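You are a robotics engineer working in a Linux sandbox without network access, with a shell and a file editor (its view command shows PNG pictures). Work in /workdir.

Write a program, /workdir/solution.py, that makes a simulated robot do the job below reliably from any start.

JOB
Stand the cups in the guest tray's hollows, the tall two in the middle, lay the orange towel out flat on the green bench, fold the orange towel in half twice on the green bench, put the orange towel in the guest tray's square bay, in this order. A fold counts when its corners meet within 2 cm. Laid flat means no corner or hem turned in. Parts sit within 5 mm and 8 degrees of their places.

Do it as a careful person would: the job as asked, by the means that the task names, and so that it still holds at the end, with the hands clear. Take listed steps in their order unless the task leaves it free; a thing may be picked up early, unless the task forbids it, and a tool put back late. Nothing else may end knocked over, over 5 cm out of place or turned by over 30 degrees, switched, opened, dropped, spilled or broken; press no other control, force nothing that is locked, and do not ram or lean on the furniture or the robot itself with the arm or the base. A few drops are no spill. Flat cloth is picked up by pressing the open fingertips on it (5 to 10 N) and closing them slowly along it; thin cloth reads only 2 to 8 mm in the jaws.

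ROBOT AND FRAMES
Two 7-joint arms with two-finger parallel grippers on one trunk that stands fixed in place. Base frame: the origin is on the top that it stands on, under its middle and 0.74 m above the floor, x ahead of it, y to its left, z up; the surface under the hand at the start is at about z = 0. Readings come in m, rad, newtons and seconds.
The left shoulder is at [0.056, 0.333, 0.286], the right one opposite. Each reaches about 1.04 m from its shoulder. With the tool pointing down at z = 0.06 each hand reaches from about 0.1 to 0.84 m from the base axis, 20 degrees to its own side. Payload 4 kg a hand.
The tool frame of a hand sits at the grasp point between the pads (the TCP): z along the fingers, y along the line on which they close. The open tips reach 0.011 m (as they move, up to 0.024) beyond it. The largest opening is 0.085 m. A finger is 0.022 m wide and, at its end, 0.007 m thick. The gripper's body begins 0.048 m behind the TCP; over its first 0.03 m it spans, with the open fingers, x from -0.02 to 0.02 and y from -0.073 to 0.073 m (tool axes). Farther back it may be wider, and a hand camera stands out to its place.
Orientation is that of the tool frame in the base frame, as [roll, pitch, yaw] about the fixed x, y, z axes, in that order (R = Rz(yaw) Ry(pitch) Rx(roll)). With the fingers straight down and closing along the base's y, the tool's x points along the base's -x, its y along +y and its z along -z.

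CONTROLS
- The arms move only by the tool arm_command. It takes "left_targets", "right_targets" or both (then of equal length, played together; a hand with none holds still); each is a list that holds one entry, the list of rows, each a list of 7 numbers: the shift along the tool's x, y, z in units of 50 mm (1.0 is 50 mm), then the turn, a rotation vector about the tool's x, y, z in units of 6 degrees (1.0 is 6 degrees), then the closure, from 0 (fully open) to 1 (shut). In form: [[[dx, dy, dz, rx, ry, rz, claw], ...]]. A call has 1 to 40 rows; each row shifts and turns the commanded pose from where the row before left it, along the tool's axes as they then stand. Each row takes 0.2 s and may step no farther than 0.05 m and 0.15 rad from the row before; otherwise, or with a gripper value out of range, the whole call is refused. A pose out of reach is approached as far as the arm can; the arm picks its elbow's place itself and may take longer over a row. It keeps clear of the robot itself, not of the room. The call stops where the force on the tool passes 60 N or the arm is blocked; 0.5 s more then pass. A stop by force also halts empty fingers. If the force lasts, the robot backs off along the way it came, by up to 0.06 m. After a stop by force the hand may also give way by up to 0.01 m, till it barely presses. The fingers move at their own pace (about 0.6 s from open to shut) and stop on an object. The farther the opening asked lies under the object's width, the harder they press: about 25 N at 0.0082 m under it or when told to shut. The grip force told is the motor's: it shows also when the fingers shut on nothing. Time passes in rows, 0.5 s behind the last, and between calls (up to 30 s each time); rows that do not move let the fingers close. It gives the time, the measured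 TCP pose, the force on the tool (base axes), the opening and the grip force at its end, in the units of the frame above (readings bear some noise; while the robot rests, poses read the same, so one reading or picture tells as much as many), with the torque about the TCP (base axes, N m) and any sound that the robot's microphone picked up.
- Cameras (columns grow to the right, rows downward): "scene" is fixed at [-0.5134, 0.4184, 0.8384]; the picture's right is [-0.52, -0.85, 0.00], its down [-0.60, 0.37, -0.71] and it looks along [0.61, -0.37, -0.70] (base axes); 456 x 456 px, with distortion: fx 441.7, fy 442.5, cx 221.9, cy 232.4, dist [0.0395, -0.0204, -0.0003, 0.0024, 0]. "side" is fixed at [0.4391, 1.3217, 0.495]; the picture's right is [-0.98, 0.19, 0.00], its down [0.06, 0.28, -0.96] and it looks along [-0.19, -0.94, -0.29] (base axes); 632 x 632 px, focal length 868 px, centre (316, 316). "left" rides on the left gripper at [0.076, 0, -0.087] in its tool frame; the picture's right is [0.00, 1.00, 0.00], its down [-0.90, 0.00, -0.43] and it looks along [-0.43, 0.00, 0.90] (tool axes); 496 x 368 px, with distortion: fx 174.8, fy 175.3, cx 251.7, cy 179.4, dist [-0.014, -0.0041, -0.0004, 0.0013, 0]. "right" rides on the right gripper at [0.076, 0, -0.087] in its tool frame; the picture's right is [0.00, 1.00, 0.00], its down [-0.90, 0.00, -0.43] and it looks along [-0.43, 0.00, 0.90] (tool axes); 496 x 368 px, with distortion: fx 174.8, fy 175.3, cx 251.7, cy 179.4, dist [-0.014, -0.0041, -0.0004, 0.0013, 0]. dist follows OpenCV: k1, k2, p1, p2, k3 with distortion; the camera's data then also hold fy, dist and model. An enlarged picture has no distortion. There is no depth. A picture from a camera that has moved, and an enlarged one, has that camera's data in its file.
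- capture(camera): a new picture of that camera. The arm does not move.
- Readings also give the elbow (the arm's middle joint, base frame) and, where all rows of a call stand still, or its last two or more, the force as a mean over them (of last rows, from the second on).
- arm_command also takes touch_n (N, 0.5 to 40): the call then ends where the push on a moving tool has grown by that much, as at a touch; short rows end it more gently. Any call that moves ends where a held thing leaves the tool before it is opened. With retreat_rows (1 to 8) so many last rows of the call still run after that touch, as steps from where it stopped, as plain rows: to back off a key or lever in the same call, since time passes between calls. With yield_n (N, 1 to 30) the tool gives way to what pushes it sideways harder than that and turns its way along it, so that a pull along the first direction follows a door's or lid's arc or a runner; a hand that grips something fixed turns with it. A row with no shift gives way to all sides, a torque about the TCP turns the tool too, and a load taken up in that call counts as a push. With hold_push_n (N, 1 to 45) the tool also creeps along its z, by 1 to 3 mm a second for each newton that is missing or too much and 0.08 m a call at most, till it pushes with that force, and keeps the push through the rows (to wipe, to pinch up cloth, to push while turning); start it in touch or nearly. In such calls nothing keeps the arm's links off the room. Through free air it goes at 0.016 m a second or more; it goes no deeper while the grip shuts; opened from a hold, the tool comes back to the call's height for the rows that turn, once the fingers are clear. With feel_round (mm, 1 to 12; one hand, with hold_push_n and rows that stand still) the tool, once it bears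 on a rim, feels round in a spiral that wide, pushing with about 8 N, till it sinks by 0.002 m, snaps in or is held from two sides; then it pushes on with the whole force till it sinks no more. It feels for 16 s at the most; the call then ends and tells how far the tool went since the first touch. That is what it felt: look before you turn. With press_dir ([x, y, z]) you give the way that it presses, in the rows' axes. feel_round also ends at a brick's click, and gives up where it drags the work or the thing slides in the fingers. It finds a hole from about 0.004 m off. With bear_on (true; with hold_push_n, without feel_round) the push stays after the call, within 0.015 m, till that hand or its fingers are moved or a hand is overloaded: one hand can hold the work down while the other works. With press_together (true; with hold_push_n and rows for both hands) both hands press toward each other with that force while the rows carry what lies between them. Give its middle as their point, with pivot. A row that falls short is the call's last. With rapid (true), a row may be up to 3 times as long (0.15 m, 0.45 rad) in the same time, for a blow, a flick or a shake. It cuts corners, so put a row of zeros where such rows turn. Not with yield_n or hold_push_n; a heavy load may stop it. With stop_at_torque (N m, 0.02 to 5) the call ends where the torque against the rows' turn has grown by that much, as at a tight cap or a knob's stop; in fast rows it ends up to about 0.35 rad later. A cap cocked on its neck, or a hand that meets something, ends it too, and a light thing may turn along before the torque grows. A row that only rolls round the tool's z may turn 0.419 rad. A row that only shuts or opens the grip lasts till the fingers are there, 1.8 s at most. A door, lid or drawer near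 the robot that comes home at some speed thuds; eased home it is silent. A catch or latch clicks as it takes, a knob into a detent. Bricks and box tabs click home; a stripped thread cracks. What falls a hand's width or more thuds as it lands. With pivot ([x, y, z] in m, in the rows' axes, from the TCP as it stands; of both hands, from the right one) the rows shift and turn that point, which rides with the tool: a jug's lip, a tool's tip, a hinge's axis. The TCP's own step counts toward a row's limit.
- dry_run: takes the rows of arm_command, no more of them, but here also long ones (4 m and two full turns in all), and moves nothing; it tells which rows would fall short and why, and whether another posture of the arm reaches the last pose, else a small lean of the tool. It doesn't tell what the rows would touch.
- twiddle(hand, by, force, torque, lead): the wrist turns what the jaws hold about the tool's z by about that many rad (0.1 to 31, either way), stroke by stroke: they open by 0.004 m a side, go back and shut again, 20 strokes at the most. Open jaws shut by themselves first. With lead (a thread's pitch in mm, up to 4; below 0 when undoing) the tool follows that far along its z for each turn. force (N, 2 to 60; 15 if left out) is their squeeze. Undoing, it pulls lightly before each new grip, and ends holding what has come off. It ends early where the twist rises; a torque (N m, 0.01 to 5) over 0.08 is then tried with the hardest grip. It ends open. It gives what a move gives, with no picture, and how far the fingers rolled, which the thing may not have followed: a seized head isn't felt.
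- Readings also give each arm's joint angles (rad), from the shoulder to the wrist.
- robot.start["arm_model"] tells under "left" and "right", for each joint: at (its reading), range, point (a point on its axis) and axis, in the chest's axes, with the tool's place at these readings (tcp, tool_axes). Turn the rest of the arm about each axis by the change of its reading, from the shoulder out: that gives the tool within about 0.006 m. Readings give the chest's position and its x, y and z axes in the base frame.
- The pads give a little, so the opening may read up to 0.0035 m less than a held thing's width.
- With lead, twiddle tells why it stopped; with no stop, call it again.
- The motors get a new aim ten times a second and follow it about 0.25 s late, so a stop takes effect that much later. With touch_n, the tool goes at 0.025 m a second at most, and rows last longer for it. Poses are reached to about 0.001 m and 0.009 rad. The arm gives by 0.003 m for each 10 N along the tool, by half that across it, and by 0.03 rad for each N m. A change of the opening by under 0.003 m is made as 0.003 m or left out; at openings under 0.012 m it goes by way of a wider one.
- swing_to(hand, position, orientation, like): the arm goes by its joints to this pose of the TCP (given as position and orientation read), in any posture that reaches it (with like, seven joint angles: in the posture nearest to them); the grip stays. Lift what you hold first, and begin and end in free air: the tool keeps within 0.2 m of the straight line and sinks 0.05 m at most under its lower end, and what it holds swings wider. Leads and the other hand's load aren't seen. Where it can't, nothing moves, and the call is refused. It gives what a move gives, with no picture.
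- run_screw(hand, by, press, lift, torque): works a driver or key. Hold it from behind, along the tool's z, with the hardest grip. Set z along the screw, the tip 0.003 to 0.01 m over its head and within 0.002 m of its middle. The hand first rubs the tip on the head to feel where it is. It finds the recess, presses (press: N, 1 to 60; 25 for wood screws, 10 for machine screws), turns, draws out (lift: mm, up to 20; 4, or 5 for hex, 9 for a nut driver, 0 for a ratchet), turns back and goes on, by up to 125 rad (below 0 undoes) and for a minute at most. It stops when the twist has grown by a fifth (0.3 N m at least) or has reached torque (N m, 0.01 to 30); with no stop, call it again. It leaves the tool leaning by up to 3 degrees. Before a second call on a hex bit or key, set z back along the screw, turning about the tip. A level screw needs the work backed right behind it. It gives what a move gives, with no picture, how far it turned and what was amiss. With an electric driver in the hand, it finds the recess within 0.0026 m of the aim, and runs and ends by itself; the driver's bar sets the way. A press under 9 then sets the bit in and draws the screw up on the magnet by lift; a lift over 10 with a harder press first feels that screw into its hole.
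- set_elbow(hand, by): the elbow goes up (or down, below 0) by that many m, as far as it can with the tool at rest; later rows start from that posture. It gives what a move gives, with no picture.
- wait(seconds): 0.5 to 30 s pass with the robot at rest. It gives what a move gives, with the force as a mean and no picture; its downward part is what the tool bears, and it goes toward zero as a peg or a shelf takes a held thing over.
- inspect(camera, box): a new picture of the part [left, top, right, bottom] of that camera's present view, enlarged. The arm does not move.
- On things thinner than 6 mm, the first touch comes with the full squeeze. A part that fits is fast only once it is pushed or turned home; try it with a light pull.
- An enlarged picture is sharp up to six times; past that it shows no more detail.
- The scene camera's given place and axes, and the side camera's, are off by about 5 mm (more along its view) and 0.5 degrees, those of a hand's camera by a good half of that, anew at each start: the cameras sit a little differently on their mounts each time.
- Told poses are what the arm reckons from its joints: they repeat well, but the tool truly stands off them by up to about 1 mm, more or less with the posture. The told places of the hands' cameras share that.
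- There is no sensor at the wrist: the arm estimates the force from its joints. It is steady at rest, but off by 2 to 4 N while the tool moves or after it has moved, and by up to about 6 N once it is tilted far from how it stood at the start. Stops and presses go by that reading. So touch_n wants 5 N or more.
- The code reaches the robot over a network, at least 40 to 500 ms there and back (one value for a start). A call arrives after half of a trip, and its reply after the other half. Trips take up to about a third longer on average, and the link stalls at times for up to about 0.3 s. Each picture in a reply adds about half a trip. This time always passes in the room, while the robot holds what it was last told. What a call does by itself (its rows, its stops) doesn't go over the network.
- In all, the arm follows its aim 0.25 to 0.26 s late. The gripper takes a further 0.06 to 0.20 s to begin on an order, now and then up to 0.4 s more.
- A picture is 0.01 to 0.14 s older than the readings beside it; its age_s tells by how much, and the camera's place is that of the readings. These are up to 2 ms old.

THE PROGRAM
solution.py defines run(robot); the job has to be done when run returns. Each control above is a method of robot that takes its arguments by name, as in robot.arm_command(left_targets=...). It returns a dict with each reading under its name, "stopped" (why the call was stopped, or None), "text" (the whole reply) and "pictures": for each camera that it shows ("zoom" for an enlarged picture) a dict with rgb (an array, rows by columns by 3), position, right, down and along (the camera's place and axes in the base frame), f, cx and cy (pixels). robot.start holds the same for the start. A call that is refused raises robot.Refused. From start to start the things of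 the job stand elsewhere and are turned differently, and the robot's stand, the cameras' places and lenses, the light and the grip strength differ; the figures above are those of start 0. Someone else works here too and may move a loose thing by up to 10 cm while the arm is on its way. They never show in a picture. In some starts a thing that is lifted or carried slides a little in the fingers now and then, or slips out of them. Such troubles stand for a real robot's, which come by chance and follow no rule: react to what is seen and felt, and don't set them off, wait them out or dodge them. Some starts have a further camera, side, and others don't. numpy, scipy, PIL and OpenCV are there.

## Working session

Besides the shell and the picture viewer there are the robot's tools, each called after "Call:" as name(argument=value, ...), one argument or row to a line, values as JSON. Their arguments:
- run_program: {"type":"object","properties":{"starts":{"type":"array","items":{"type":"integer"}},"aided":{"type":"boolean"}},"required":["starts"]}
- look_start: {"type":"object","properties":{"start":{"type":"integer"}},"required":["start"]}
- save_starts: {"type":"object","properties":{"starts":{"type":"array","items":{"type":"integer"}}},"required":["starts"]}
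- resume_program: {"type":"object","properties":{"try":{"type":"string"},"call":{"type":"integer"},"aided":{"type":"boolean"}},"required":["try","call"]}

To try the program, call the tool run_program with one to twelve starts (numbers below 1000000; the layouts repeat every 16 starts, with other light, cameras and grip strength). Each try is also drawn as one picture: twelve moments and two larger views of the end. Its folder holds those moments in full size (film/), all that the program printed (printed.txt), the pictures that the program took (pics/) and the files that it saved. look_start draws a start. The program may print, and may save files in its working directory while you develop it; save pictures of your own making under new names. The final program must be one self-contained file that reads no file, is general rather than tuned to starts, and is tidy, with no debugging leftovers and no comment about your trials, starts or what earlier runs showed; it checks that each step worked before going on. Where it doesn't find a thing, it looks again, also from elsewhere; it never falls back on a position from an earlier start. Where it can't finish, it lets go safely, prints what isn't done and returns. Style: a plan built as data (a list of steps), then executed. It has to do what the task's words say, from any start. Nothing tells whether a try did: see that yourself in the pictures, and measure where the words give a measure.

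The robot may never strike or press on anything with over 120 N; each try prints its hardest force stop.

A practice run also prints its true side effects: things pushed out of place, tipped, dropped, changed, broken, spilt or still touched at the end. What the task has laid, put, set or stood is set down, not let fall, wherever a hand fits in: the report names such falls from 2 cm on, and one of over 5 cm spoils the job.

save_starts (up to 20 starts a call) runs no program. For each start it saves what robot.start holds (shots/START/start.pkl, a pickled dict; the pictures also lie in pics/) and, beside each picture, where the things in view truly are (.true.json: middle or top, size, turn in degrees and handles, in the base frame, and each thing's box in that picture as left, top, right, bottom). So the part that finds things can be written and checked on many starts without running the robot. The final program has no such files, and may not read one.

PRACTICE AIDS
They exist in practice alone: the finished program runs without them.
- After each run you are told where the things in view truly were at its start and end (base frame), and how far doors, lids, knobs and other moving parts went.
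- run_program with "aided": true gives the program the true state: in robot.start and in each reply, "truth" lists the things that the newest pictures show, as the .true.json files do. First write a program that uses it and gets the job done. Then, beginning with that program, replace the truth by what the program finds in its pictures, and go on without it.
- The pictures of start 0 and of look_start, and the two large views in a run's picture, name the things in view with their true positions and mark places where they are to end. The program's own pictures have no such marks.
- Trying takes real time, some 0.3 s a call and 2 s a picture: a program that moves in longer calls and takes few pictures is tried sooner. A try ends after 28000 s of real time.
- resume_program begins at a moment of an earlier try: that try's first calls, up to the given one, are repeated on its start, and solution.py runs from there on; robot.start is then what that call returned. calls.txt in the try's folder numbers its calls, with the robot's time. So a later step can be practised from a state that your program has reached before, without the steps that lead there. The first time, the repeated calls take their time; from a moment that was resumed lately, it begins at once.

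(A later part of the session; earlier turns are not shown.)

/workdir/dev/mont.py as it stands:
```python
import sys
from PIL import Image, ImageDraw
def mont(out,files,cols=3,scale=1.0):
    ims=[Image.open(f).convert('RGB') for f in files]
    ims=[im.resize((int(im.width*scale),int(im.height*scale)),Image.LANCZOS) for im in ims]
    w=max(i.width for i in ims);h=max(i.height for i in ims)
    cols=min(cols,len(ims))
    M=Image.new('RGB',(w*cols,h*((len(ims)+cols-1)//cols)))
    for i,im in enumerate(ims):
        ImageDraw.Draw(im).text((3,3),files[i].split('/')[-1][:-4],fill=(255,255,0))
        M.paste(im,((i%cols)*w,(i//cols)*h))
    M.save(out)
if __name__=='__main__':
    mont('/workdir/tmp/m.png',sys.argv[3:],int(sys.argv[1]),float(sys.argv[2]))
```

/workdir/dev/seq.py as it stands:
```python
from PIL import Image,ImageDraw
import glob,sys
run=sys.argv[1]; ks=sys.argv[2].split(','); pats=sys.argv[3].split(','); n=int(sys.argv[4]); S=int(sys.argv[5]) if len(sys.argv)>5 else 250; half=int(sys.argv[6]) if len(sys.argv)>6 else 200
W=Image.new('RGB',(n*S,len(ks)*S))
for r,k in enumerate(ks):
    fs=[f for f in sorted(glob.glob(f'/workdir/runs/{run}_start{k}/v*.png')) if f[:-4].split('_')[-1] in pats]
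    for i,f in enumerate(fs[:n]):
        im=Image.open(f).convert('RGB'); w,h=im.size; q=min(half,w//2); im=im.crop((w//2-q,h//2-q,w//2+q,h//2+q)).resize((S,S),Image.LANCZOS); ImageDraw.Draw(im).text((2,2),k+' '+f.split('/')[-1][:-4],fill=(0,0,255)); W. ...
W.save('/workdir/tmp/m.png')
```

Call:
run_program(
  starts=[0,1,2,3,4,5,6,7,8,9,10,11],
  aided=true,
)

```text
start 0: the program ran to its end; ended at 143 s after 47 calls; force stops 0; side effects: none; picture: runs/012_start0/film.png
truly, at the start (base frame, m): low tasting cup middle [0.213, 0.237, 0.014], turned -147.0 degrees; tall aroma cup middle [0.025, 0.18, 0.025], turned -79.0 degrees; tall aroma cup middle [0.1, 0.132, 0.025], turned 3.0 degrees; low tasting cup middle [0.183, 0.085, 0.014], turned -44.0 degrees; orange towel middle [0.408, -0.195, 0.019], its own corners [[0.423, -0.109, 0.002], [0.378, -0.175, 0.001], [0.329, -0.248, 0.001], [0.531, -0.185, 0.01]], 24% lying open; green bench top [0.345, -0.195, 0.0], turned -90.0 degrees; guest tray's square bay top [0.452, 0.23, 0.006], turned -90.0 degrees; guest tray middle [0.42, 0.23, 0.009], turned -90.0 degrees; red tape gun middle [0.254, 0.552, 0.029], turned 5.0 degrees
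truly, at the end (base frame, m): low tasting cup middle [0.213, 0.237, 0.014], turned -147.0 degrees; tall aroma cup middle [0.025, 0.18, 0.025], turned -79.0 degrees; tall aroma cup middle [0.1, 0.132, 0.025], turned 3.0 degrees; low tasting cup middle [0.183, 0.085, 0.014], turned -44.0 degrees; orange towel middle [0.432, -0.086, 0.003], its own corners [[0.289, -0.141, 0.001], [0.295, -0.148, 0.002], [0.566, -0.154, 0.007], [0.565, -0.151, 0.004]], 50% lying open; green bench top [0.345, -0.195, 0.0], turned -90.0 degrees; guest tray's square bay top [0.452, 0.23, 0.006], turned -90.0 degrees; guest tray middle [0.42, 0.23, 0.009], turned -90.0 degrees
failed

start 1: the program ran to its end; ended at 151 s after 49 calls; force stops 0; side effects: none; picture: runs/012_start1/film.png
truly, at the start (base frame, m): low tasting cup middle [0.133, 0.248, 0.014], turned -149.0 degrees; tall aroma cup middle [0.181, -0.034, 0.025], turned 55.0 degrees; tall aroma cup middle [0.242, 0.065, 0.025], turned -85.0 degrees; low tasting cup middle [0.092, 0.129, 0.014], turned 173.0 degrees; orange towel middle [0.336, -0.192, 0.019], its own corners [[0.345, -0.106, 0.002], [0.309, -0.172, 0.001], [0.254, -0.239, 0.002], [0.456, -0.179, 0.016]], 23% lying open; green bench top [0.345, -0.195, 0.0], turned -90.0 degrees; guest tray's square bay top [0.452, 0.23, 0.006], turned -90.0 degrees; guest tray middle [0.42, 0.23, 0.009], turned -90.0 degrees; red tape gun middle [0.254, 0.552, 0.029], turned 5.0 degrees
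truly, at the end (base frame, m): low tasting cup middle [0.133, 0.248, 0.014], turned -149.0 degrees; tall aroma cup middle [0.181, -0.034, 0.025], turned 55.0 degrees; tall aroma cup middle [0.242, 0.065, 0.025], turned -85.0 degrees; low tasting cup middle [0.092, 0.129, 0.014], turned 173.0 degrees; orange towel middle [0.429, -0.086, 0.003], its own corners [[0.57, -0.146, 0.001], [0.292, -0.146, 0.002], [0.292, -0.155, 0.002], [0.564, -0.151, 0.008]], 50% lying open; green bench top [0.345, -0.195, 0.0], turned -90.0 degrees; guest tray's square bay top [0.452, 0.23, 0.006], turned -90.0 degrees; guest tray middle [0.42, 0.23, 0.009], turned -90.0 degrees
failed

start 2: the program ran to its end; ended at 127 s after 39 calls; force stops 0; side effects: none; picture: runs/012_start2/film.png
truly, at the start (base frame, m): low tasting cup middle [0.198, 0.125, 0.014], turned -149.0 degrees; tall aroma cup middle [0.091, 0.174, 0.025], turned 32.0 degrees; tall aroma cup middle [0.287, 0.072, 0.025], turned 93.0 degrees; low tasting cup middle [0.204, 0.282, 0.014], turned 76.0 degrees; orange towel middle [0.385, -0.156, 0.018], its own corners [[0.338, -0.055, 0.001], [0.353, -0.145, 0.001], [0.357, -0.294, 0.002], [0.469, -0.095, 0.021]], 23% lying open; green bench top [0.345, -0.195, 0.0], turned -90.0 degrees; guest tray's square bay top [0.452, 0.23, 0.006], turned -90.0 degrees; guest tray middle [0.42, 0.23, 0.009], turned -90.0 degrees; red tape gun middle [0.254, 0.552, 0.029], turned 5.0 degrees
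truly, at the end (base frame, m): low tasting cup middle [0.198, 0.125, 0.014], turned -149.0 degrees; tall aroma cup middle [0.091, 0.174, 0.025], turned 32.0 degrees; tall aroma cup middle [0.287, 0.072, 0.025], turned 94.0 degrees; low tasting cup middle [0.204, 0.282, 0.014], turned 76.0 degrees; orange towel middle [0.433, -0.084, 0.004], its own corners [[0.291, -0.137, 0.001], [0.295, -0.145, 0.002], [0.567, -0.153, 0.01], [0.565, -0.148, 0.001]], 50% lying open; green bench top [0.345, -0.195, 0.0], turned -90.0 degrees; guest tray's square bay top [0.452, 0.23, 0.006], turned -90.0 degrees; guest tray middle [0.42, 0.23, 0.009], turned -90.0 degrees
failed

start 3: the program ran to its end; ended at 124 s after 38 calls; force stops 0; side effects: none; picture: runs/012_start3/film.png
truly, at the start (base frame, m): low tasting cup middle [0.157, 0.306, 0.014], turned 104.0 degrees; tall aroma cup middle [0.23, 0.166, 0.025], turned 24.0 degrees; tall aroma cup middle [0.235, 0.059, 0.025], turned -28.0 degrees; low tasting cup middle [0.072, 0.091, 0.014], turned -93.0 degrees; orange towel middle [0.428, -0.257, 0.017], its own corners [[0.43, -0.169, 0.003], [0.402, -0.239, 0.001], [0.343, -0.33, 0.004], [0.536, -0.221, 0.013]], 25% lying open; green bench top [0.345, -0.195, 0.0], turned -90.0 degrees; guest tray's square bay top [0.452, 0.23, 0.006], turned -90.0 degrees; guest tray middle [0.42, 0.23, 0.009], turned -90.0 degrees; red tape gun middle [0.253, 0.552, 0.029], turned 5.0 degrees; leaflet middle [0.603, 0.775, 0.133], turned -90.0 degrees
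truly, at the end (base frame, m): low tasting cup middle [0.157, 0.306, 0.014], turned 104.0 degrees; tall aroma cup middle [0.23, 0.166, 0.025], turned 24.0 degrees; tall aroma cup middle [0.235, 0.059, 0.025], turned -28.0 degrees; low tasting cup middle [0.072, 0.091, 0.014], turned -93.0 degrees; orange towel middle [0.431, -0.087, 0.003], its own corners [[0.288, -0.142, 0.001], [0.296, -0.15, 0.002], [0.567, -0.155, 0.001], [0.563, -0.15, 0.001]], 50% lying open; green bench top [0.345, -0.195, 0.0], turned -90.0 degrees; guest tray's square bay top [0.452, 0.23, 0.006], turned -90.0 degrees; guest tray middle [0.42, 0.23, 0.009], turned -90.0 degrees
failed

start 4: the program ran to its end; ended at 107 s after 39 calls; force stops 0; side effects: none; picture: runs/012_start4/film.png
truly, at the start (base frame, m): low tasting cup middle [0.155, 0.342, 0.014], turned 88.0 degrees; tall aroma cup middle [0.181, 0.006, 0.025], turned 109.0 degrees; tall aroma cup middle [0.198, 0.269, 0.025], turned -162.0 degrees; low tasting cup middle [0.084, 0.056, 0.014], turned 172.0 degrees; orange towel middle [0.407, -0.25, 0.018], its own corners [[0.402, -0.143, 0.001], [0.374, -0.229, 0.001], [0.336, -0.345, 0.019], [0.503, -0.209, 0.019]], 24% lying open; green bench top [0.345, -0.195, 0.0], turned -90.0 degrees; guest tray's square bay top [0.452, 0.23, 0.006], turned -90.0 degrees; guest tray middle [0.42, 0.23, 0.009], turned -90.0 degrees; red tape gun middle [0.253, 0.552, 0.029], turned 5.0 degrees
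truly, at the end (base frame, m): low tasting cup middle [0.155, 0.342, 0.014], turned 88.0 degrees; tall aroma cup middle [0.181, 0.006, 0.025], turned 109.0 degrees; tall aroma cup middle [0.198, 0.269, 0.025], turned -162.0 degrees; low tasting cup middle [0.084, 0.056, 0.014], turned 172.0 degrees; orange towel middle [0.431, -0.085, 0.003], its own corners [[0.289, -0.141, 0.001], [0.293, -0.148, 0.002], [0.565, -0.154, 0.016], [0.566, -0.148, 0.001]], 50% lying open; green bench top [0.345, -0.195, 0.0], turned -90.0 degrees; guest tray's square bay top [0.452, 0.23, 0.006], turned -90.0 degrees; guest tray middle [0.42, 0.23, 0.009], turned -90.0 degrees
failed

start 5: the program ran to its end; ended at 185 s after 65 calls; force stops 0; side effects: none; picture: runs/012_start5/film.png
truly, at the start (base frame, m): low tasting cup middle [0.167, 0.231, 0.014], turned -67.0 degrees; tall aroma cup middle [0.241, 0.295, 0.025], turned -156.0 degrees; tall aroma cup middle [0.087, 0.063, 0.025], turned 104.0 degrees; low tasting cup middle [0.18, 0.015, 0.014], turned -177.0 degrees; orange towel middle [0.436, -0.2, 0.017], its own corners [[0.408, -0.12, 0.002], [0.406, -0.193, 0.001], [0.377, -0.263, 0.002], [0.547, -0.145, 0.017]], 24% lying open; green bench top [0.345, -0.195, 0.0], turned -90.0 degrees; guest tray's square bay top [0.452, 0.23, 0.006], turned -90.0 degrees; guest tray middle [0.42, 0.23, 0.009], turned -90.0 degrees; red tape gun middle [0.253, 0.552, 0.029], turned 5.0 degrees
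truly, at the end (base frame, m): low tasting cup middle [0.167, 0.231, 0.014], turned -67.0 degrees; tall aroma cup middle [0.241, 0.295, 0.025], turned -156.0 degrees; tall aroma cup middle [0.087, 0.063, 0.025], turned 104.0 degrees; low tasting cup middle [0.18, 0.015, 0.014], turned -177.0 degrees; orange towel middle [0.435, -0.085, 0.003], its own corners [[0.302, 0.056, 0.001], [0.301, -0.214, 0.001], [0.564, -0.226, 0.001], [0.552, 0.047, 0.003]], 94% lying open; green bench top [0.345, -0.195, 0.0], turned -90.0 degrees; guest tray's square bay top [0.452, 0.23, 0.006], turned -90.0 degrees; folded teal t-shirt middle [0.33, -0.61, 0.031], turned -89.0 degrees; folded teal t-shirt middle [0.34, -0.606, 0.01], turned -91.0 degrees; teal t-shirt middle [0.629, -0.624, 0.032], its own corners (two of the hem, then the upper outer ends) [[0.611, -0.685, 0.007], [0.606, -0.625, 0.006], [0.609, -0.542, 0.006], [0.662, -0.693, 0.006]], the middle of its top edge [0.649, -0.57, 0.011], 22% lying open; bamboo basket middle [0.62, -0.63, 0.03], turned -90.0 degrees

start 6: the program ran to its end; ended at 177 s after 67 calls; force stops 0; side effects: none; picture: runs/012_start6/film.png
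truly, at the start (base frame, m): low tasting cup middle [0.107, -0.014, 0.014], turned 161.0 degrees; tall aroma cup middle [0.186, 0.227, 0.025], turned 178.0 degrees; tall aroma cup middle [0.198, 0.129, 0.025], turned 159.0 degrees; low tasting cup middle [0.073, 0.232, 0.014], turned -43.0 degrees; orange towel middle [0.369, -0.172, 0.018], its own corners [[0.337, -0.09, 0.007], [0.342, -0.167, 0.001], [0.315, -0.268, 0.002], [0.453, -0.103, 0.011]], 24% lying open; green bench top [0.295, -0.195, 0.0], turned -90.0 degrees; guest tray's square bay top [0.402, 0.23, 0.006], turned -90.0 degrees; guest tray middle [0.37, 0.23, 0.009], turned -90.0 degrees
truly, at the end (base frame, m): low tasting cup middle [0.107, -0.014, 0.014], turned 161.0 degrees; tall aroma cup middle [0.186, 0.227, 0.025], turned 178.0 degrees; tall aroma cup middle [0.198, 0.129, 0.025], turned 159.0 degrees; low tasting cup middle [0.073, 0.232, 0.014], turned -43.0 degrees; orange towel middle [0.376, -0.088, 0.003], its own corners [[0.249, -0.234, 0.001], [0.508, -0.214, 0.001], [0.508, 0.053, 0.001], [0.251, 0.037, 0.016]], 96% lying open; green bench top [0.295, -0.195, 0.0], turned -90.0 degrees; guest tray's square bay top [0.402, 0.23, 0.006], turned -90.0 degrees; folded teal t-shirt middle [0.28, -0.61, 0.031], turned -89.0 degrees; folded teal t-shirt middle [0.29, -0.606, 0.01], turned -91.0 degrees; teal t-shirt middle [0.579, -0.624, 0.032], its own corners (two of the hem, then the upper outer ends) [[0.561, -0.685, 0.007], [0.555, -0.625, 0.006], [0.559, -0.542, 0.006], [0.612, -0.693, 0.006]], the middle of its top edge [0.599, -0.57, 0.011], 22% lying open; bamboo basket middle [0.57, -0.63, 0.03], turned -90.0 degrees

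start 7: the program ran to its end; ended at 102 s after 39 calls; force stops 0; side effects: none; picture: runs/012_start7/film.png
truly, at the start (base frame, m): low tasting cup middle [0.118, 0.148, 0.014], turned 64.0 degrees; tall aroma cup middle [0.139, 0.065, 0.025], turned -74.0 degrees; tall aroma cup middle [0.193, 0.358, 0.025], turned 88.0 degrees; low tasting cup middle [0.233, 0.195, 0.014], turned 130.0 degrees; orange towel middle [0.408, -0.29, 0.015], its own corners [[0.433, -0.204, 0.003], [0.386, -0.268, 0.001], [0.307, -0.343, 0.002], [0.514, -0.266, 0.001]], 25% lying open; green bench top [0.345, -0.195, 0.0], turned -90.0 degrees; guest tray's square bay top [0.452, 0.23, 0.006], turned -90.0 degrees; guest tray middle [0.42, 0.23, 0.009], turned -90.0 degrees; red tape gun middle [0.253, 0.552, 0.029], turned 5.0 degrees
truly, at the end (base frame, m): low tasting cup middle [0.118, 0.148, 0.014], turned 64.0 degrees; tall aroma cup middle [0.139, 0.065, 0.025], turned -74.0 degrees; tall aroma cup middle [0.193, 0.358, 0.025], turned 88.0 degrees; low tasting cup middle [0.233, 0.195, 0.014], turned 130.0 degrees; orange towel middle [0.432, -0.086, 0.003], its own corners [[0.286, -0.134, 0.001], [0.293, -0.143, 0.002], [0.569, -0.162, 0.006], [0.562, -0.153, 0.001]], 50% lying open; green bench top [0.345, -0.195, 0.0], turned -90.0 degrees; guest tray's square bay top [0.452, 0.23, 0.006], turned -90.0 degrees; guest tray middle [0.42, 0.23, 0.009], turned -90.0 degrees
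failed

start 8: the program ran to its end; ended at 205 s after 71 calls; force stops 0; side effects: none; picture: runs/012_start8/film.png
truly, at the start (base frame, m): low tasting cup middle [0.143, 0.087, 0.014], turned -16.0 degrees; tall aroma cup middle [0.12, 0.219, 0.025], turned -80.0 degrees; tall aroma cup middle [0.179, -0.005, 0.025], turned 155.0 degrees; low tasting cup middle [0.161, 0.307, 0.014], turned 129.0 degrees; orange towel middle [0.356, -0.185, 0.018], its own corners [[0.305, -0.062, 0.001], [0.328, -0.16, 0.001], [0.296, -0.224, 0.001], [0.478, -0.173, 0.006]], 25% lying open; green bench top [0.345, -0.195, 0.0], turned -90.0 degrees; guest tray's square bay top [0.452, 0.23, 0.006], turned -90.0 degrees; guest tray middle [0.42, 0.23, 0.009], turned -90.0 degrees; red tape gun middle [0.254, 0.552, 0.029], turned 5.0 degrees
truly, at the end (base frame, m): low tasting cup middle [0.143, 0.087, 0.014], turned -16.0 degrees; tall aroma cup middle [0.12, 0.219, 0.025], turned -80.0 degrees; tall aroma cup middle [0.179, -0.005, 0.025], turned 155.0 degrees; low tasting cup middle [0.161, 0.307, 0.014], turned 129.0 degrees; orange towel middle [0.457, -0.247, 0.011], its own corners [[0.553, -0.155, 0.011], [0.502, -0.319, 0.001], [0.322, -0.288, 0.002], [0.549, -0.302, 0.005]], 36% lying open; green bench top [0.345, -0.195, 0.0], turned -90.0 degrees; guest tray's square bay top [0.45, 0.259, 0.006], turned -89.0 degrees; folded teal t-shirt middle [0.33, -0.61, 0.031], turned -89.0 degrees; folded teal t-shirt middle [0.34, -0.606, 0.01], turned -91.0 degrees; teal t-shirt middle [0.629, -0.624, 0.032], its own corners (two of the hem, then the upper outer ends) [[0.611, -0.685, 0.007], [0.605, -0.625, 0.006], [0.609, -0.542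, 0.006], [0.662, -0.693, 0.006]], the middle of its top edge [0.649, -0.57, 0.011], 22% lying open; bamboo basket middle [0.62, -0.63, 0.03], turned -90.0 degrees

start 9: the program ran to its end; ended at 115 s after 41 calls; force stops 0; side effects: guest towel is still touched; picture: runs/012_start9/film.png
truly, at the start (base frame, m): low tasting cup middle [0.191, 0.261, 0.014], turned -74.0 degrees; tall aroma cup middle [0.0, 0.462, 0.025], turned 96.0 degrees; tall aroma cup middle [0.106, 0.231, 0.025], turned -10.0 degrees; low tasting cup middle [0.168, 0.39, 0.014], turned 50.0 degrees; orange towel middle [0.414, -0.021, 0.017], its own corners [[0.418, 0.065, 0.002], [0.388, -0.004, 0.001], [0.332, -0.101, 0.004], [0.522, 0.005, 0.018]], 23% lying open; green bench top [0.295, -0.045, 0.0], turned -90.0 degrees; guest tray's square bay top [0.402, 0.38, 0.006], turned -90.0 degrees; red tape gun middle [0.204, 0.702, 0.029], turned 5.0 degrees; guest tray middle [0.37, 0.38, 0.009], turned -90.0 degrees; leaflet middle [0.554, 0.925, 0.133], turned -90.0 degrees
truly, at the end (base frame, m): low tasting cup middle [0.191, 0.261, 0.014], turned -74.0 degrees; tall aroma cup middle [0.0, 0.462, 0.025], turned 96.0 degrees; tall aroma cup middle [0.106, 0.231, 0.025], turned -10.0 degrees; low tasting cup middle [0.168, 0.39, 0.014], turned 50.0 degrees; orange towel middle [0.382, -0.005, 0.003], its own corners [[0.239, -0.059, 0.001], [0.245, -0.067, 0.002], [0.517, -0.071, 0.012], [0.516, -0.068, 0.001]], 51% lying open; green bench top [0.295, -0.045, 0.0], turned -90.0 degrees; guest tray's square bay top [0.402, 0.38, 0.006], turned -90.0 degrees; guest tray middle [0.37, 0.38, 0.009], turned -90.0 degrees; folded teal t-shirt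 middle [0.29, -0.456, 0.01], turned -91.0 degrees; folded teal t-shirt middle [0.28, -0.46, 0.031], turned -89.0 degrees
failed

start 10: the program ran to its end; ended at 131 s after 49 calls; force stops 0; side effects: none; picture: runs/012_start10/film.png
truly, at the start (base frame, m): low tasting cup middle [0.24, 0.305, 0.014], turned 94.0 degrees; tall aroma cup middle [0.233, 0.245, 0.025], turned -179.0 degrees; tall aroma cup middle [0.215, 0.121, 0.025], turned -152.0 degrees; low tasting cup middle [0.048, 0.151, 0.014], turned 37.0 degrees; orange towel middle [0.375, -0.149, 0.015], its own corners [[0.401, -0.065, 0.002], [0.353, -0.127, 0.001], [0.272, -0.215, 0.001], [0.48, -0.139, 0.002]], 24% lying open; green bench top [0.345, -0.195, 0.0], turned -90.0 degrees; guest tray's square bay top [0.452, 0.23, 0.006], turned -90.0 degrees; guest tray middle [0.42, 0.23, 0.009], turned -90.0 degrees
truly, at the end (base frame, m): low tasting cup middle [0.24, 0.305, 0.014], turned 94.0 degrees; tall aroma cup middle [0.233, 0.245, 0.025], turned -179.0 degrees; tall aroma cup middle [0.215, 0.121, 0.025], turned -152.0 degrees; low tasting cup middle [0.048, 0.151, 0.014], turned 37.0 degrees; orange towel middle [0.43, -0.086, 0.003], its own corners [[0.287, -0.14, 0.001], [0.292, -0.148, 0.002], [0.566, -0.157, 0.003], [0.562, -0.151, 0.001]], 51% lying open; green bench top [0.345, -0.195, 0.0], turned -90.0 degrees; guest tray's square bay top [0.452, 0.23, 0.006], turned -90.0 degrees; guest tray middle [0.42, 0.23, 0.009], turned -90.0 degrees
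failed

start 11: the program ran to its end; ended at 157 s after 50 calls; force stops 0; side effects: none; picture: runs/012_start11/film.png
truly, at the start (base frame, m): low tasting cup middle [0.223, 0.268, 0.014], turned 44.0 degrees; tall aroma cup middle [0.183, 0.14, 0.025], turned 34.0 degrees; tall aroma cup middle [0.124, 0.246, 0.025], turned -144.0 degrees; low tasting cup middle [0.176, 0.352, 0.014], turned 161.0 degrees; orange towel middle [0.395, -0.206, 0.016], its own corners [[0.389, -0.121, 0.002], [0.363, -0.194, 0.001], [0.32, -0.302, 0.004], [0.495, -0.159, 0.002]], 25% lying open; green bench top [0.345, -0.145, 0.0], turned -90.0 degrees; guest tray's square bay top [0.452, 0.28, 0.006], turned -90.0 degrees; guest tray middle [0.42, 0.28, 0.009], turned -90.0 degrees; red tape gun middle [0.254, 0.602, 0.029], turned 5.0 degrees
truly, at the end (base frame, m): low tasting cup middle [0.223, 0.268, 0.014], turned 44.0 degrees; tall aroma cup middle [0.183, 0.14, 0.025], turned 34.0 degrees; tall aroma cup middle [0.124, 0.246, 0.025], turned -144.0 degrees; low tasting cup middle [0.176, 0.352, 0.014], turned 161.0 degrees; orange towel middle [0.43, -0.035, 0.003], its own corners [[0.29, -0.091, 0.001], [0.293, -0.102, 0.001], [0.568, -0.102, 0.005], [0.566, -0.095, 0.003]], 50% lying open; green bench top [0.345, -0.145, 0.0], turned -90.0 degrees; guest tray's square bay top [0.452, 0.28, 0.006], turned -90.0 degrees; guest tray middle [0.42, 0.28, 0.009], turned -90.0 degrees
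failed
```

```bash
cd /workdir && python3 dev/sum9.py 012 | cut -c1-520 | sed 's/ w0[^ ]* g[^ ]*//g' | head -30; grep -B8 "Trouble:" runs/012_start3/log.txt | cut -c1-150 | tail -9;  grep "^  t" runs/012_start3/log.txt | tail -3 | cut -c1-400
```

```text
0: H2.3/0.0 A196(L30,c38,0.26) H2.3/2.3 A626(L215,c4,0.84) H2.3/2.3 A732(L266,c7,0.97) 
    VAR 0 0.045 0 0.012 0.085 0 H2.3/2.3 hang=26 laid=8 opened=8 left=8 1=8(z19) !!<run_path>.Trouble: an arm did not get to its pose ::   t 142.6 arm | l [0.4321,-0.0183,0.1072] F[-1.6,21.1,-18.8] ez0.62 q[0.6,0.7,-0.1,1.6,0.0,0.8,0.9] | r [0.4341,-0.1446,0.1313] F[-0.5,-21.6,20.5] ez0.66 q[0.0,0.5,-0.4,1.9,0.1,0.7,1.0]  
1: H3.0/2.2 A623(L214,c7,0.82) H2.2/2.2 A737(L262,c3,0.96) H3.0/2.2 A754(L272,c4,0.99) 
    VAR 1 0.06 0 0.014 0.085 0 H2.2/2.2 hang=17 laid=8 opened=9 left=9 1=9(z14) !!<run_path>.Trouble: an arm did not get to its pose ::   t 151.0 arm | l [0.4285,-0.0182,0.1055] F[-4.1,17.9,-18.3] ez0.62 q[0.8,0.6,0.1,1.6,-0.2,0.8,1.0] | r [0.438,-0.1457,0.1295] F[2.0,-20.1,18.4] ez0.66 q[0.2,0.5,-0.2,1.9,-0.1,0.7,1.3]  
2: H4.1/2.0 A629(L222,c12,0.8) H2.0/2.4 A751(L271,c7,0.98) 
    VAR 2 0.045 0.6 0.012 0.085 0 H2.4/2.0 hang=30 laid=9 opened=9 left=9 1=9(z17) !!<run_path>.Trouble: an arm did not get to its pose ::   t 126.5 arm | l [0.4315,-0.0155,0.1083] F[-3.0,20.3,-17.2] ez0.62 q[0.6,0.7,-0.1,1.6,-0.0,0.8,0.9] | r [0.4352,-0.143,0.1322] F[0.4,-18.6,18.4] ez0.67 q[0.5,0.4,0.1,1.9,-0.3,0.7,1.4]  
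3: H3.2/1.2 A597(L217,c7,0.78) H2.0/2.4 A73(L267,c5,0.96) 
    VAR 3 0.06 0.6 0.014 0.085 0 H2.0/2.0 hang=21 laid=11 opened=11 left=11 1=11(z19) !!<run_path>.Trouble: an arm did not get to its pose ::   t 123.6 arm | l [0.4295,-0.0194,0.1044] F[-1.7,21.7,-16.9] ez0.62 q[0.6,0.7,-0.2,1.6,0.0,0.8,0.8] | r [0.4338,-0.1456,0.129] F[0.8,-22.2,19.3] ez0.66 q[0.1,0.5,-0.3,2.0,-0.0,0.7,1.1]  
4: H7.2/2.4 A638(L217,c5,0.85) H2.4/2.4 A744(L270,c4,0.99) 
    VAR 4 0.045 0 0.012 0.065 0 H1.9/1.9 hang=41 laid=9 opened=9 left=9 1=9(z16) !!<run_path>.Trouble: an arm did not get to its pose ::   t 107.4 arm | l [0.4304,-0.0174,0.1072] F[-0.9,19.6,-19.9] ez0.62 q[0.6,0.7,-0.1,1.6,-0.0,0.8,0.9] | r [0.435,-0.1441,0.1315] F[2.4,-23.4,22.2] ez0.66 q[0.1,0.5,-0.3,1.9,0.0,0.7,1.1]  
5: H10.1/2.3 A586(L180,c6,0.78) H2.3/2.3 A71(L256,c12,0.94) H2.3/2.3 A712(L260,c13,0.94) H2.3/2.3 A716(L261,c10,0.95) H2.3/2.7 A71(L261,c13,0.93) H2.3/2.3 A711(L262,c11,0.94)
6: H8.3/2.4 A577(L214,c12,0.78) H2.4/2.4 A708(L256,c11,0.95) H2.4/2.4 A702(L257,c10,0.95) H2.0/2.4 A721(L261,c9,0.96) H2.4/2.4 A72(L264,c8,0.97) H2.4/2.4 A708(L260,c8,0.96)
7: H8.0/2.0 A609(L212,c5,0.8) H2.4/2.8 A74(L268,c5,0.95) 
    VAR 7 0.06 0.6 0.014 0.065 0 H2.4/2.4 hang=42 laid=11 opened=11 left=11 1=11(z20) !!<run_path>.Trouble: an arm did not get to its pose ::   t 101.5 arm | l [0.433,-0.0194,0.1058] F[-1.7,20.3,-18.6] ez0.62 q[0.7,0.7,0.0,1.6,-0.1,0.8,1.0] | r [0.4322,-0.1463,0.1293] F[2.6,-21.7,18.9] ez0.66 q[0.1,0.5,-0.4,2.0,0.0,0.7,1.0]  
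8: H2.3/2.3 A598(L207,c6,0.81) H2.3/2.0 A701(L253,c6,0.94) H2.3/2.3 A719(L261,c6,0.96) H2.3/2.3 A714(L265,c6,0.96) H1.2/2.3 A249(L80,c58,0.35) H2.0/2.0 A266(L72,c21,0.36)
9: H6.9/2.3 A608(L218,c14,0.8) H2.3/2.3 A739(L270,c6,0.97) 
    VAR 9 0.06 0 0.014 0.085 1 H2.3/2.3 hang=41 laid=12 opened=11 left=11 1=11(z18) !!<run_path>.Trouble: an arm did not get to its pose ::   t 114.6 arm | l [0.3826,0.062,0.0188] F[-11.3,14.6,5.4] ez0.61 q[0.6,0.7,-0.1,2.0,-0.1,0.4,1.0] | r [0.395,-0.0517,0.0319] F[7.6,-11.3,28.4] ez0.62 q[0.7,0.7,0.1,2.0,-0.4,0.4,1.2]  
10: H3.2/2.7 A586(L214,c15,0.78) H2.5/2.7 A727(L263,c5,0.96) H2.5/2.5 A738(L269,c5,0.98) 
    VAR 10 0.045 0.6 0.012 0.085 1 H2.5/2.5 hang=14 laid=10 opened=10 left=10 1=10(z17) !!<run_path>.Trouble: an arm did not get to its pose ::   t 131.4 arm | l [0.431,-0.0205,0.1081] F[-3.4,21.7,-17.2] ez0.62 q[0.6,0.7,-0.1,1.6,-0.0,0.8,0.9] | r [0.4348,-0.1458,0.1323] F[2.0,-20.8,18.2] ez0.67 q[0.3,0.4,-0.0,2.0,-0.2,0.7,1.3]  
11: H3.2/2.3 A547(L221,c22,0.71) H2.0/2.0 A618(L221,c7,0.8) H2.3/2.3 A761(L274,c4,0.99) 
    VAR 11 0.06 0.6 0.014 0.085 1 H2.3/2.0 hang=48 laid=11 opened=11 left=11 1=11(z17) !!<run_path>.Trouble: an arm did not get to its pose ::   t 156.9 arm | l [0.4266,0.0315,0.1069] F[-2.5,20.0,-16.3] ez0.64 q[0.6,0.6,-0.1,1.8,-0.1,0.8,1.0] | r [0.4362,-0.095,0.13] F[3.1,-22.1,17.2] ez0.66 q[0.5,0.5,0.1,1.9,-0.3,0.7,1.3]  
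  File "solution.py", line 292, in approach
    self.travel({"right": goals["right"]})
    ~~~~~~~~~~~^^^^^^^^^^^^^^^^^^^^^^^^^^^
  File "solution.py", line 267, in travel
    self.move(ways, step=0.042)
    ~~~~~~~~~^^^^^^^^^^^^^^^^^^
  File "solution.py", line 241, in move
    raise Trouble("an arm did not get to its pose")
<run_path>.Trouble: an arm did not get to its pose
  t 114.9 arm | l [0.4497,-0.0805,0.341] F[2.2,-0.2,1.6] w0.0852 g0.1 ez0.61 q[0.6,0.7,-0.5,0.8,0.3,1.7,2.2] | r [0.3796,-0.4795,0.2309] F[0.2,1.2,0.0] w0.0852 g0.1 ez0.70 q[-0.7,0.2,-0.3,1.9,0.1,1.0,2.8]  
  t 119.6 arm | l [0.4309,-0.0338,0.118] F[2.5,-1.5,2.5] w0.062 g0.1 ez0.62 q[0.7,0.7,-0.2,1.6,0.1,0.9,0.8] | r [0.38,-0.4799,0.2308] F[-0.5,-0.7,-0.6] w0.0852 g0.0 ez0.70 q[-0.6,0.2,-0.1,1.9,0.0,1.0,1.9]  
  t 123.6 arm | l [0.4295,-0.0194,0.1044] F[-1.7,21.7,-16.9] w0.062 g0.0 ez0.62 q[0.6,0.7,-0.2,1.6,0.0,0.8,0.8] | r [0.4338,-0.1456,0.129] F[0.8,-22.2,19.3] w0.0592 g0.2 ez0.66 q[0.1,0.5,-0.3,2.0,-0.0,0.7,1.1]  
```

```bash
cd /workdir && python3 dev/seq.py 012 5,6,8,3 s,fold1 7 220 180 && cp tmp/m.png tmp/m1.png; ls runs/012_start3/pics runs/012_start3/film | head -40; python3 dev/mont.py 2 1.4 runs/012_start3/film/$(ls runs/012_start3/film | tail -1) $(ls runs/012_start3/pics/*scene.png | tail -1)
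```

```text
runs/012_start3/film:
00_0s.png
01_18s.png
02_26s.png
03_38s.png
04_48s.png
05_63s.png
06_69s.png
07_80s.png
08_98s.png
09_108s.png
10_115s.png
11_124s.png

runs/012_start3/pics:
000_left.json
000_left.png
000_right.json
000_right.png
000_scene.json
000_scene.png
000_side.json
000_side.png
004_zoom.json
004_zoom.png
019_zoom.json
019_zoom.png
033_zoom.json
033_zoom.png
042_scene.json
042_scene.png
050_zoom.json
050_zoom.png
```

View /workdir/tmp/m1.png

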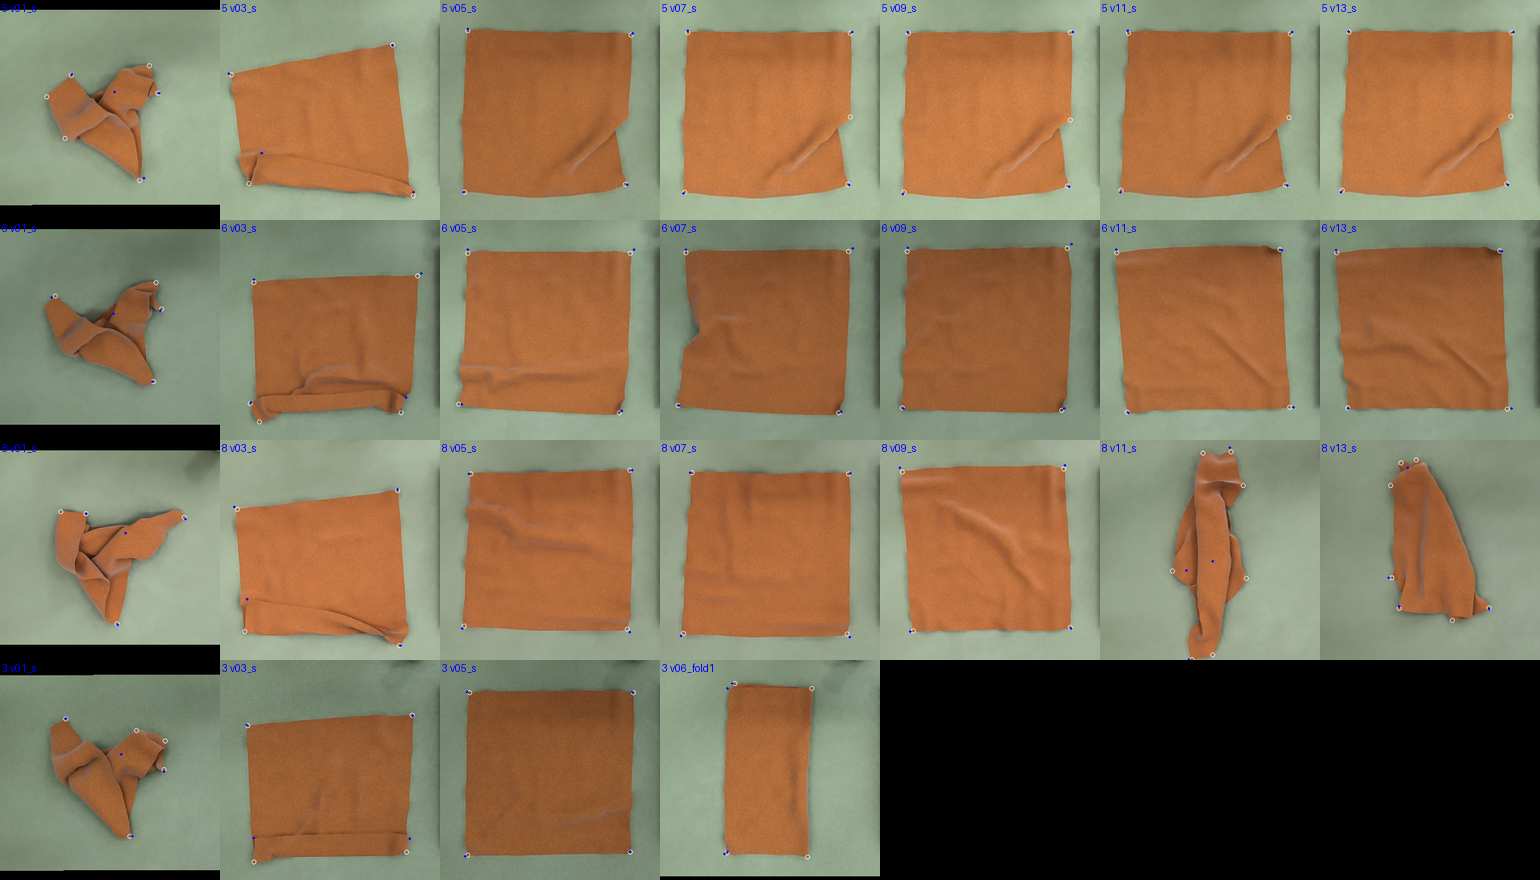

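View /workdir/tmp/m.png

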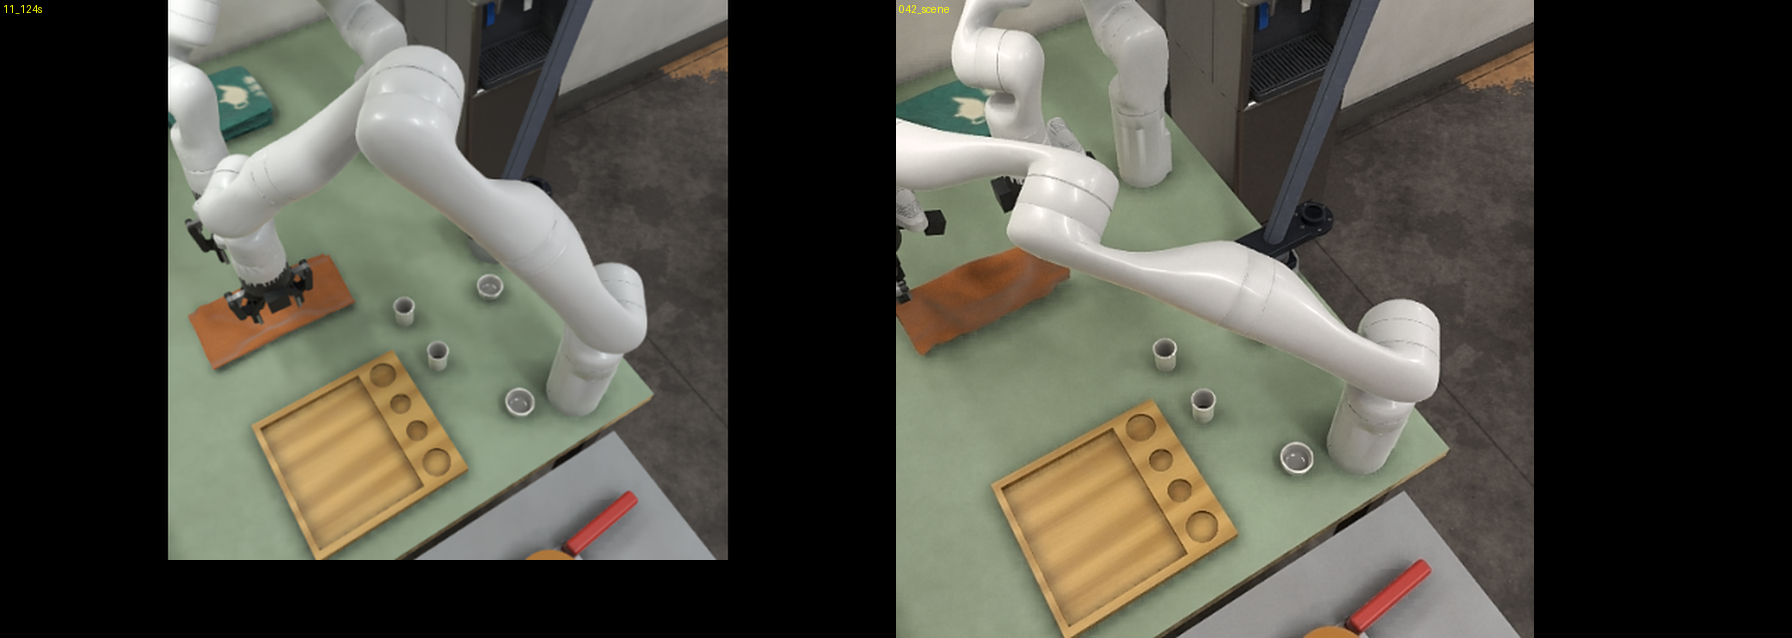

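```bash
cd /workdir && awk '/^EDGE/{n++} n==5' runs/012_start8/log.txt | sed 's/np.float64//g; s/array//g; s/\([0-9]\.[0-9][0-9][0-9]\)[0-9]*/\1/g; s/ ez[^|]*\]//g' | cut -c1-330; for k in 5 6 3; do echo == $k; grep -n "inspect" runs/012_start$k/calls.txt | cut -c1-60; done
```

```text
EDGE False 0.035 {'left': Pose(xy=([ 0.541, -0.194]), z=0.0, heading=(2.161), opening=0.035, lean=(0.0), roll=-0.0), 'right': Pose(xy=([ 0.322, -0.211]), z=0.0, heading=(-1.503), opening=0.035, lean=(0.0), roll=0.0)}
  t 133.7 arm | l [0.541,-0.194,0.121] F[-1.0,0.2,-0.8] w0.035 g0.1 | r [0.380,-0.480,0.231] F[0.9,1.1,0.0] w0.085 g0.0  
  t 136.4 arm | l [0.541,-0.194,0.122] F[-0.9,0.1,0.1] w0.035 g0.0 | r [0.322,-0.211,0.122] F[-0.1,2.4,0.4] w0.035 g0.1  
  t 138.2 arm | l [0.542,-0.194,0.024] F[-0.3,1.6,4.0] w0.035 g0.1 | r [0.323,-0.211,0.024] F[-1.7,-1.0,9.4] w0.035 g0.2  
  t 140.9 arm | l [0.526,-0.203,0.047] F[0.2,0.8,-0.1] w0.001 g27.0 | r [0.340,-0.210,0.048] F[0.7,3.4,0.1] w0.002 g27.3  
HELD [0.001, 0.002]
TOWEL pinched [[0.337, -0.226, 0.01], [0.549, -0.208, 0.001], [0.569, 0.036, 0.001], [0.293, 0.039, 0.001]] 0.89 0.037
  t 145.3 arm | l [0.279,0.014,0.328] F[1.4,1.1,-1.5] w0.0 g22.0 | r [0.279,-0.173,0.329] F[-0.6,1.2,-2.0] w0.002 g26.7 stopped in row 18 (left hand): the held thing left the tool; the commanded pose is now the 
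TOWEL hang [[0.297, -0.179, 0.292], [0.276, -0.264, 0.091], [0.226, -0.272, 0.001], [0.212, -0.266, 0.11]] 0.14 0.317
  t 150.9 arm | l [0.280,0.084,0.328] F[0.8,-1.5,-1.7] w0.0 g22.0 | r [0.279,-0.245,0.328] F[-2.8,1.1,-1.3] w0.002 g26.8  
SPAN 0.328
  t 155.5 arm | l [0.545,0.084,0.029] F[1.1,0.2,-1.4] w0.0 g21.8 | r [0.545,-0.243,0.029] F[-2.2,2.1,0.2] w0.002 g27.1  
  t 158.0 arm | l [0.535,0.098,0.103] F[0.4,0.5,-0.8] w0.034 g0.1 | r [0.544,-0.261,0.102] F[0.4,3.3,-2.5] w0.034 g0.2  
TOWEL released [[0.568, -0.276, 0.001], [0.407, -0.237, 0.001], [0.221, -0.209, 0.001], [0.422, -0.28, 0.001]] 0.35 0.034
  t 160.8 arm | l [0.535,0.098,0.103] F[0.6,0.5,-0.9] w0.034 g0.0 | r [0.379,-0.480,0.231] F[0.9,0.2,-0.3] w0.085 g0.0  
  t 163.5 arm | l [0.449,-0.080,0.340] F[0.7,-0.1,-1.5] w0.085 g0.0 | r [0.380,-0.479,0.231] F[0.8,0.3,-0.3] w0.085 g0.1  
  t 165.8 arm | l [0.409,-0.120,0.34] F[-0.4,0.2,-1.0] w0.085 g0.1 | r [0.380,-0.479,0.231] F[0.6,0.1,-0.2] w0.085 g0.0  
TOWEL s [[0.568, -0.276, 0.001], [0.407, -0.237, 0.001], [0.221, -0.209, 0.001], [0.422, -0.28, 0.001]] 0.35 0.034
AREA 0.024 [0.325, 0.080, 0.344, 0.144] [0.011, 0.014, 0.058, 0.040] 0.35
== 5
4:4 10.1 s inspect
15:15 42.4 s inspect
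25:25 73.7 s inspect
35:35 101.8 s inspect
45:45 129.5 s inspect
55:55 157.1 s inspect
65:65 184.7 s inspect
== 6
4:4 10.1 s inspect
15:15 40.0 s inspect
25:25 66.0 s inspect
36:36 94.3 s inspect
46:46 120.8 s inspect
57:57 150.9 s inspect
67:67 177.1 s inspect
== 3
3:3 10.3 s inspect
14:14 40.9 s inspect
24:24 71.6 s inspect
36:36 115.1 s inspect
```

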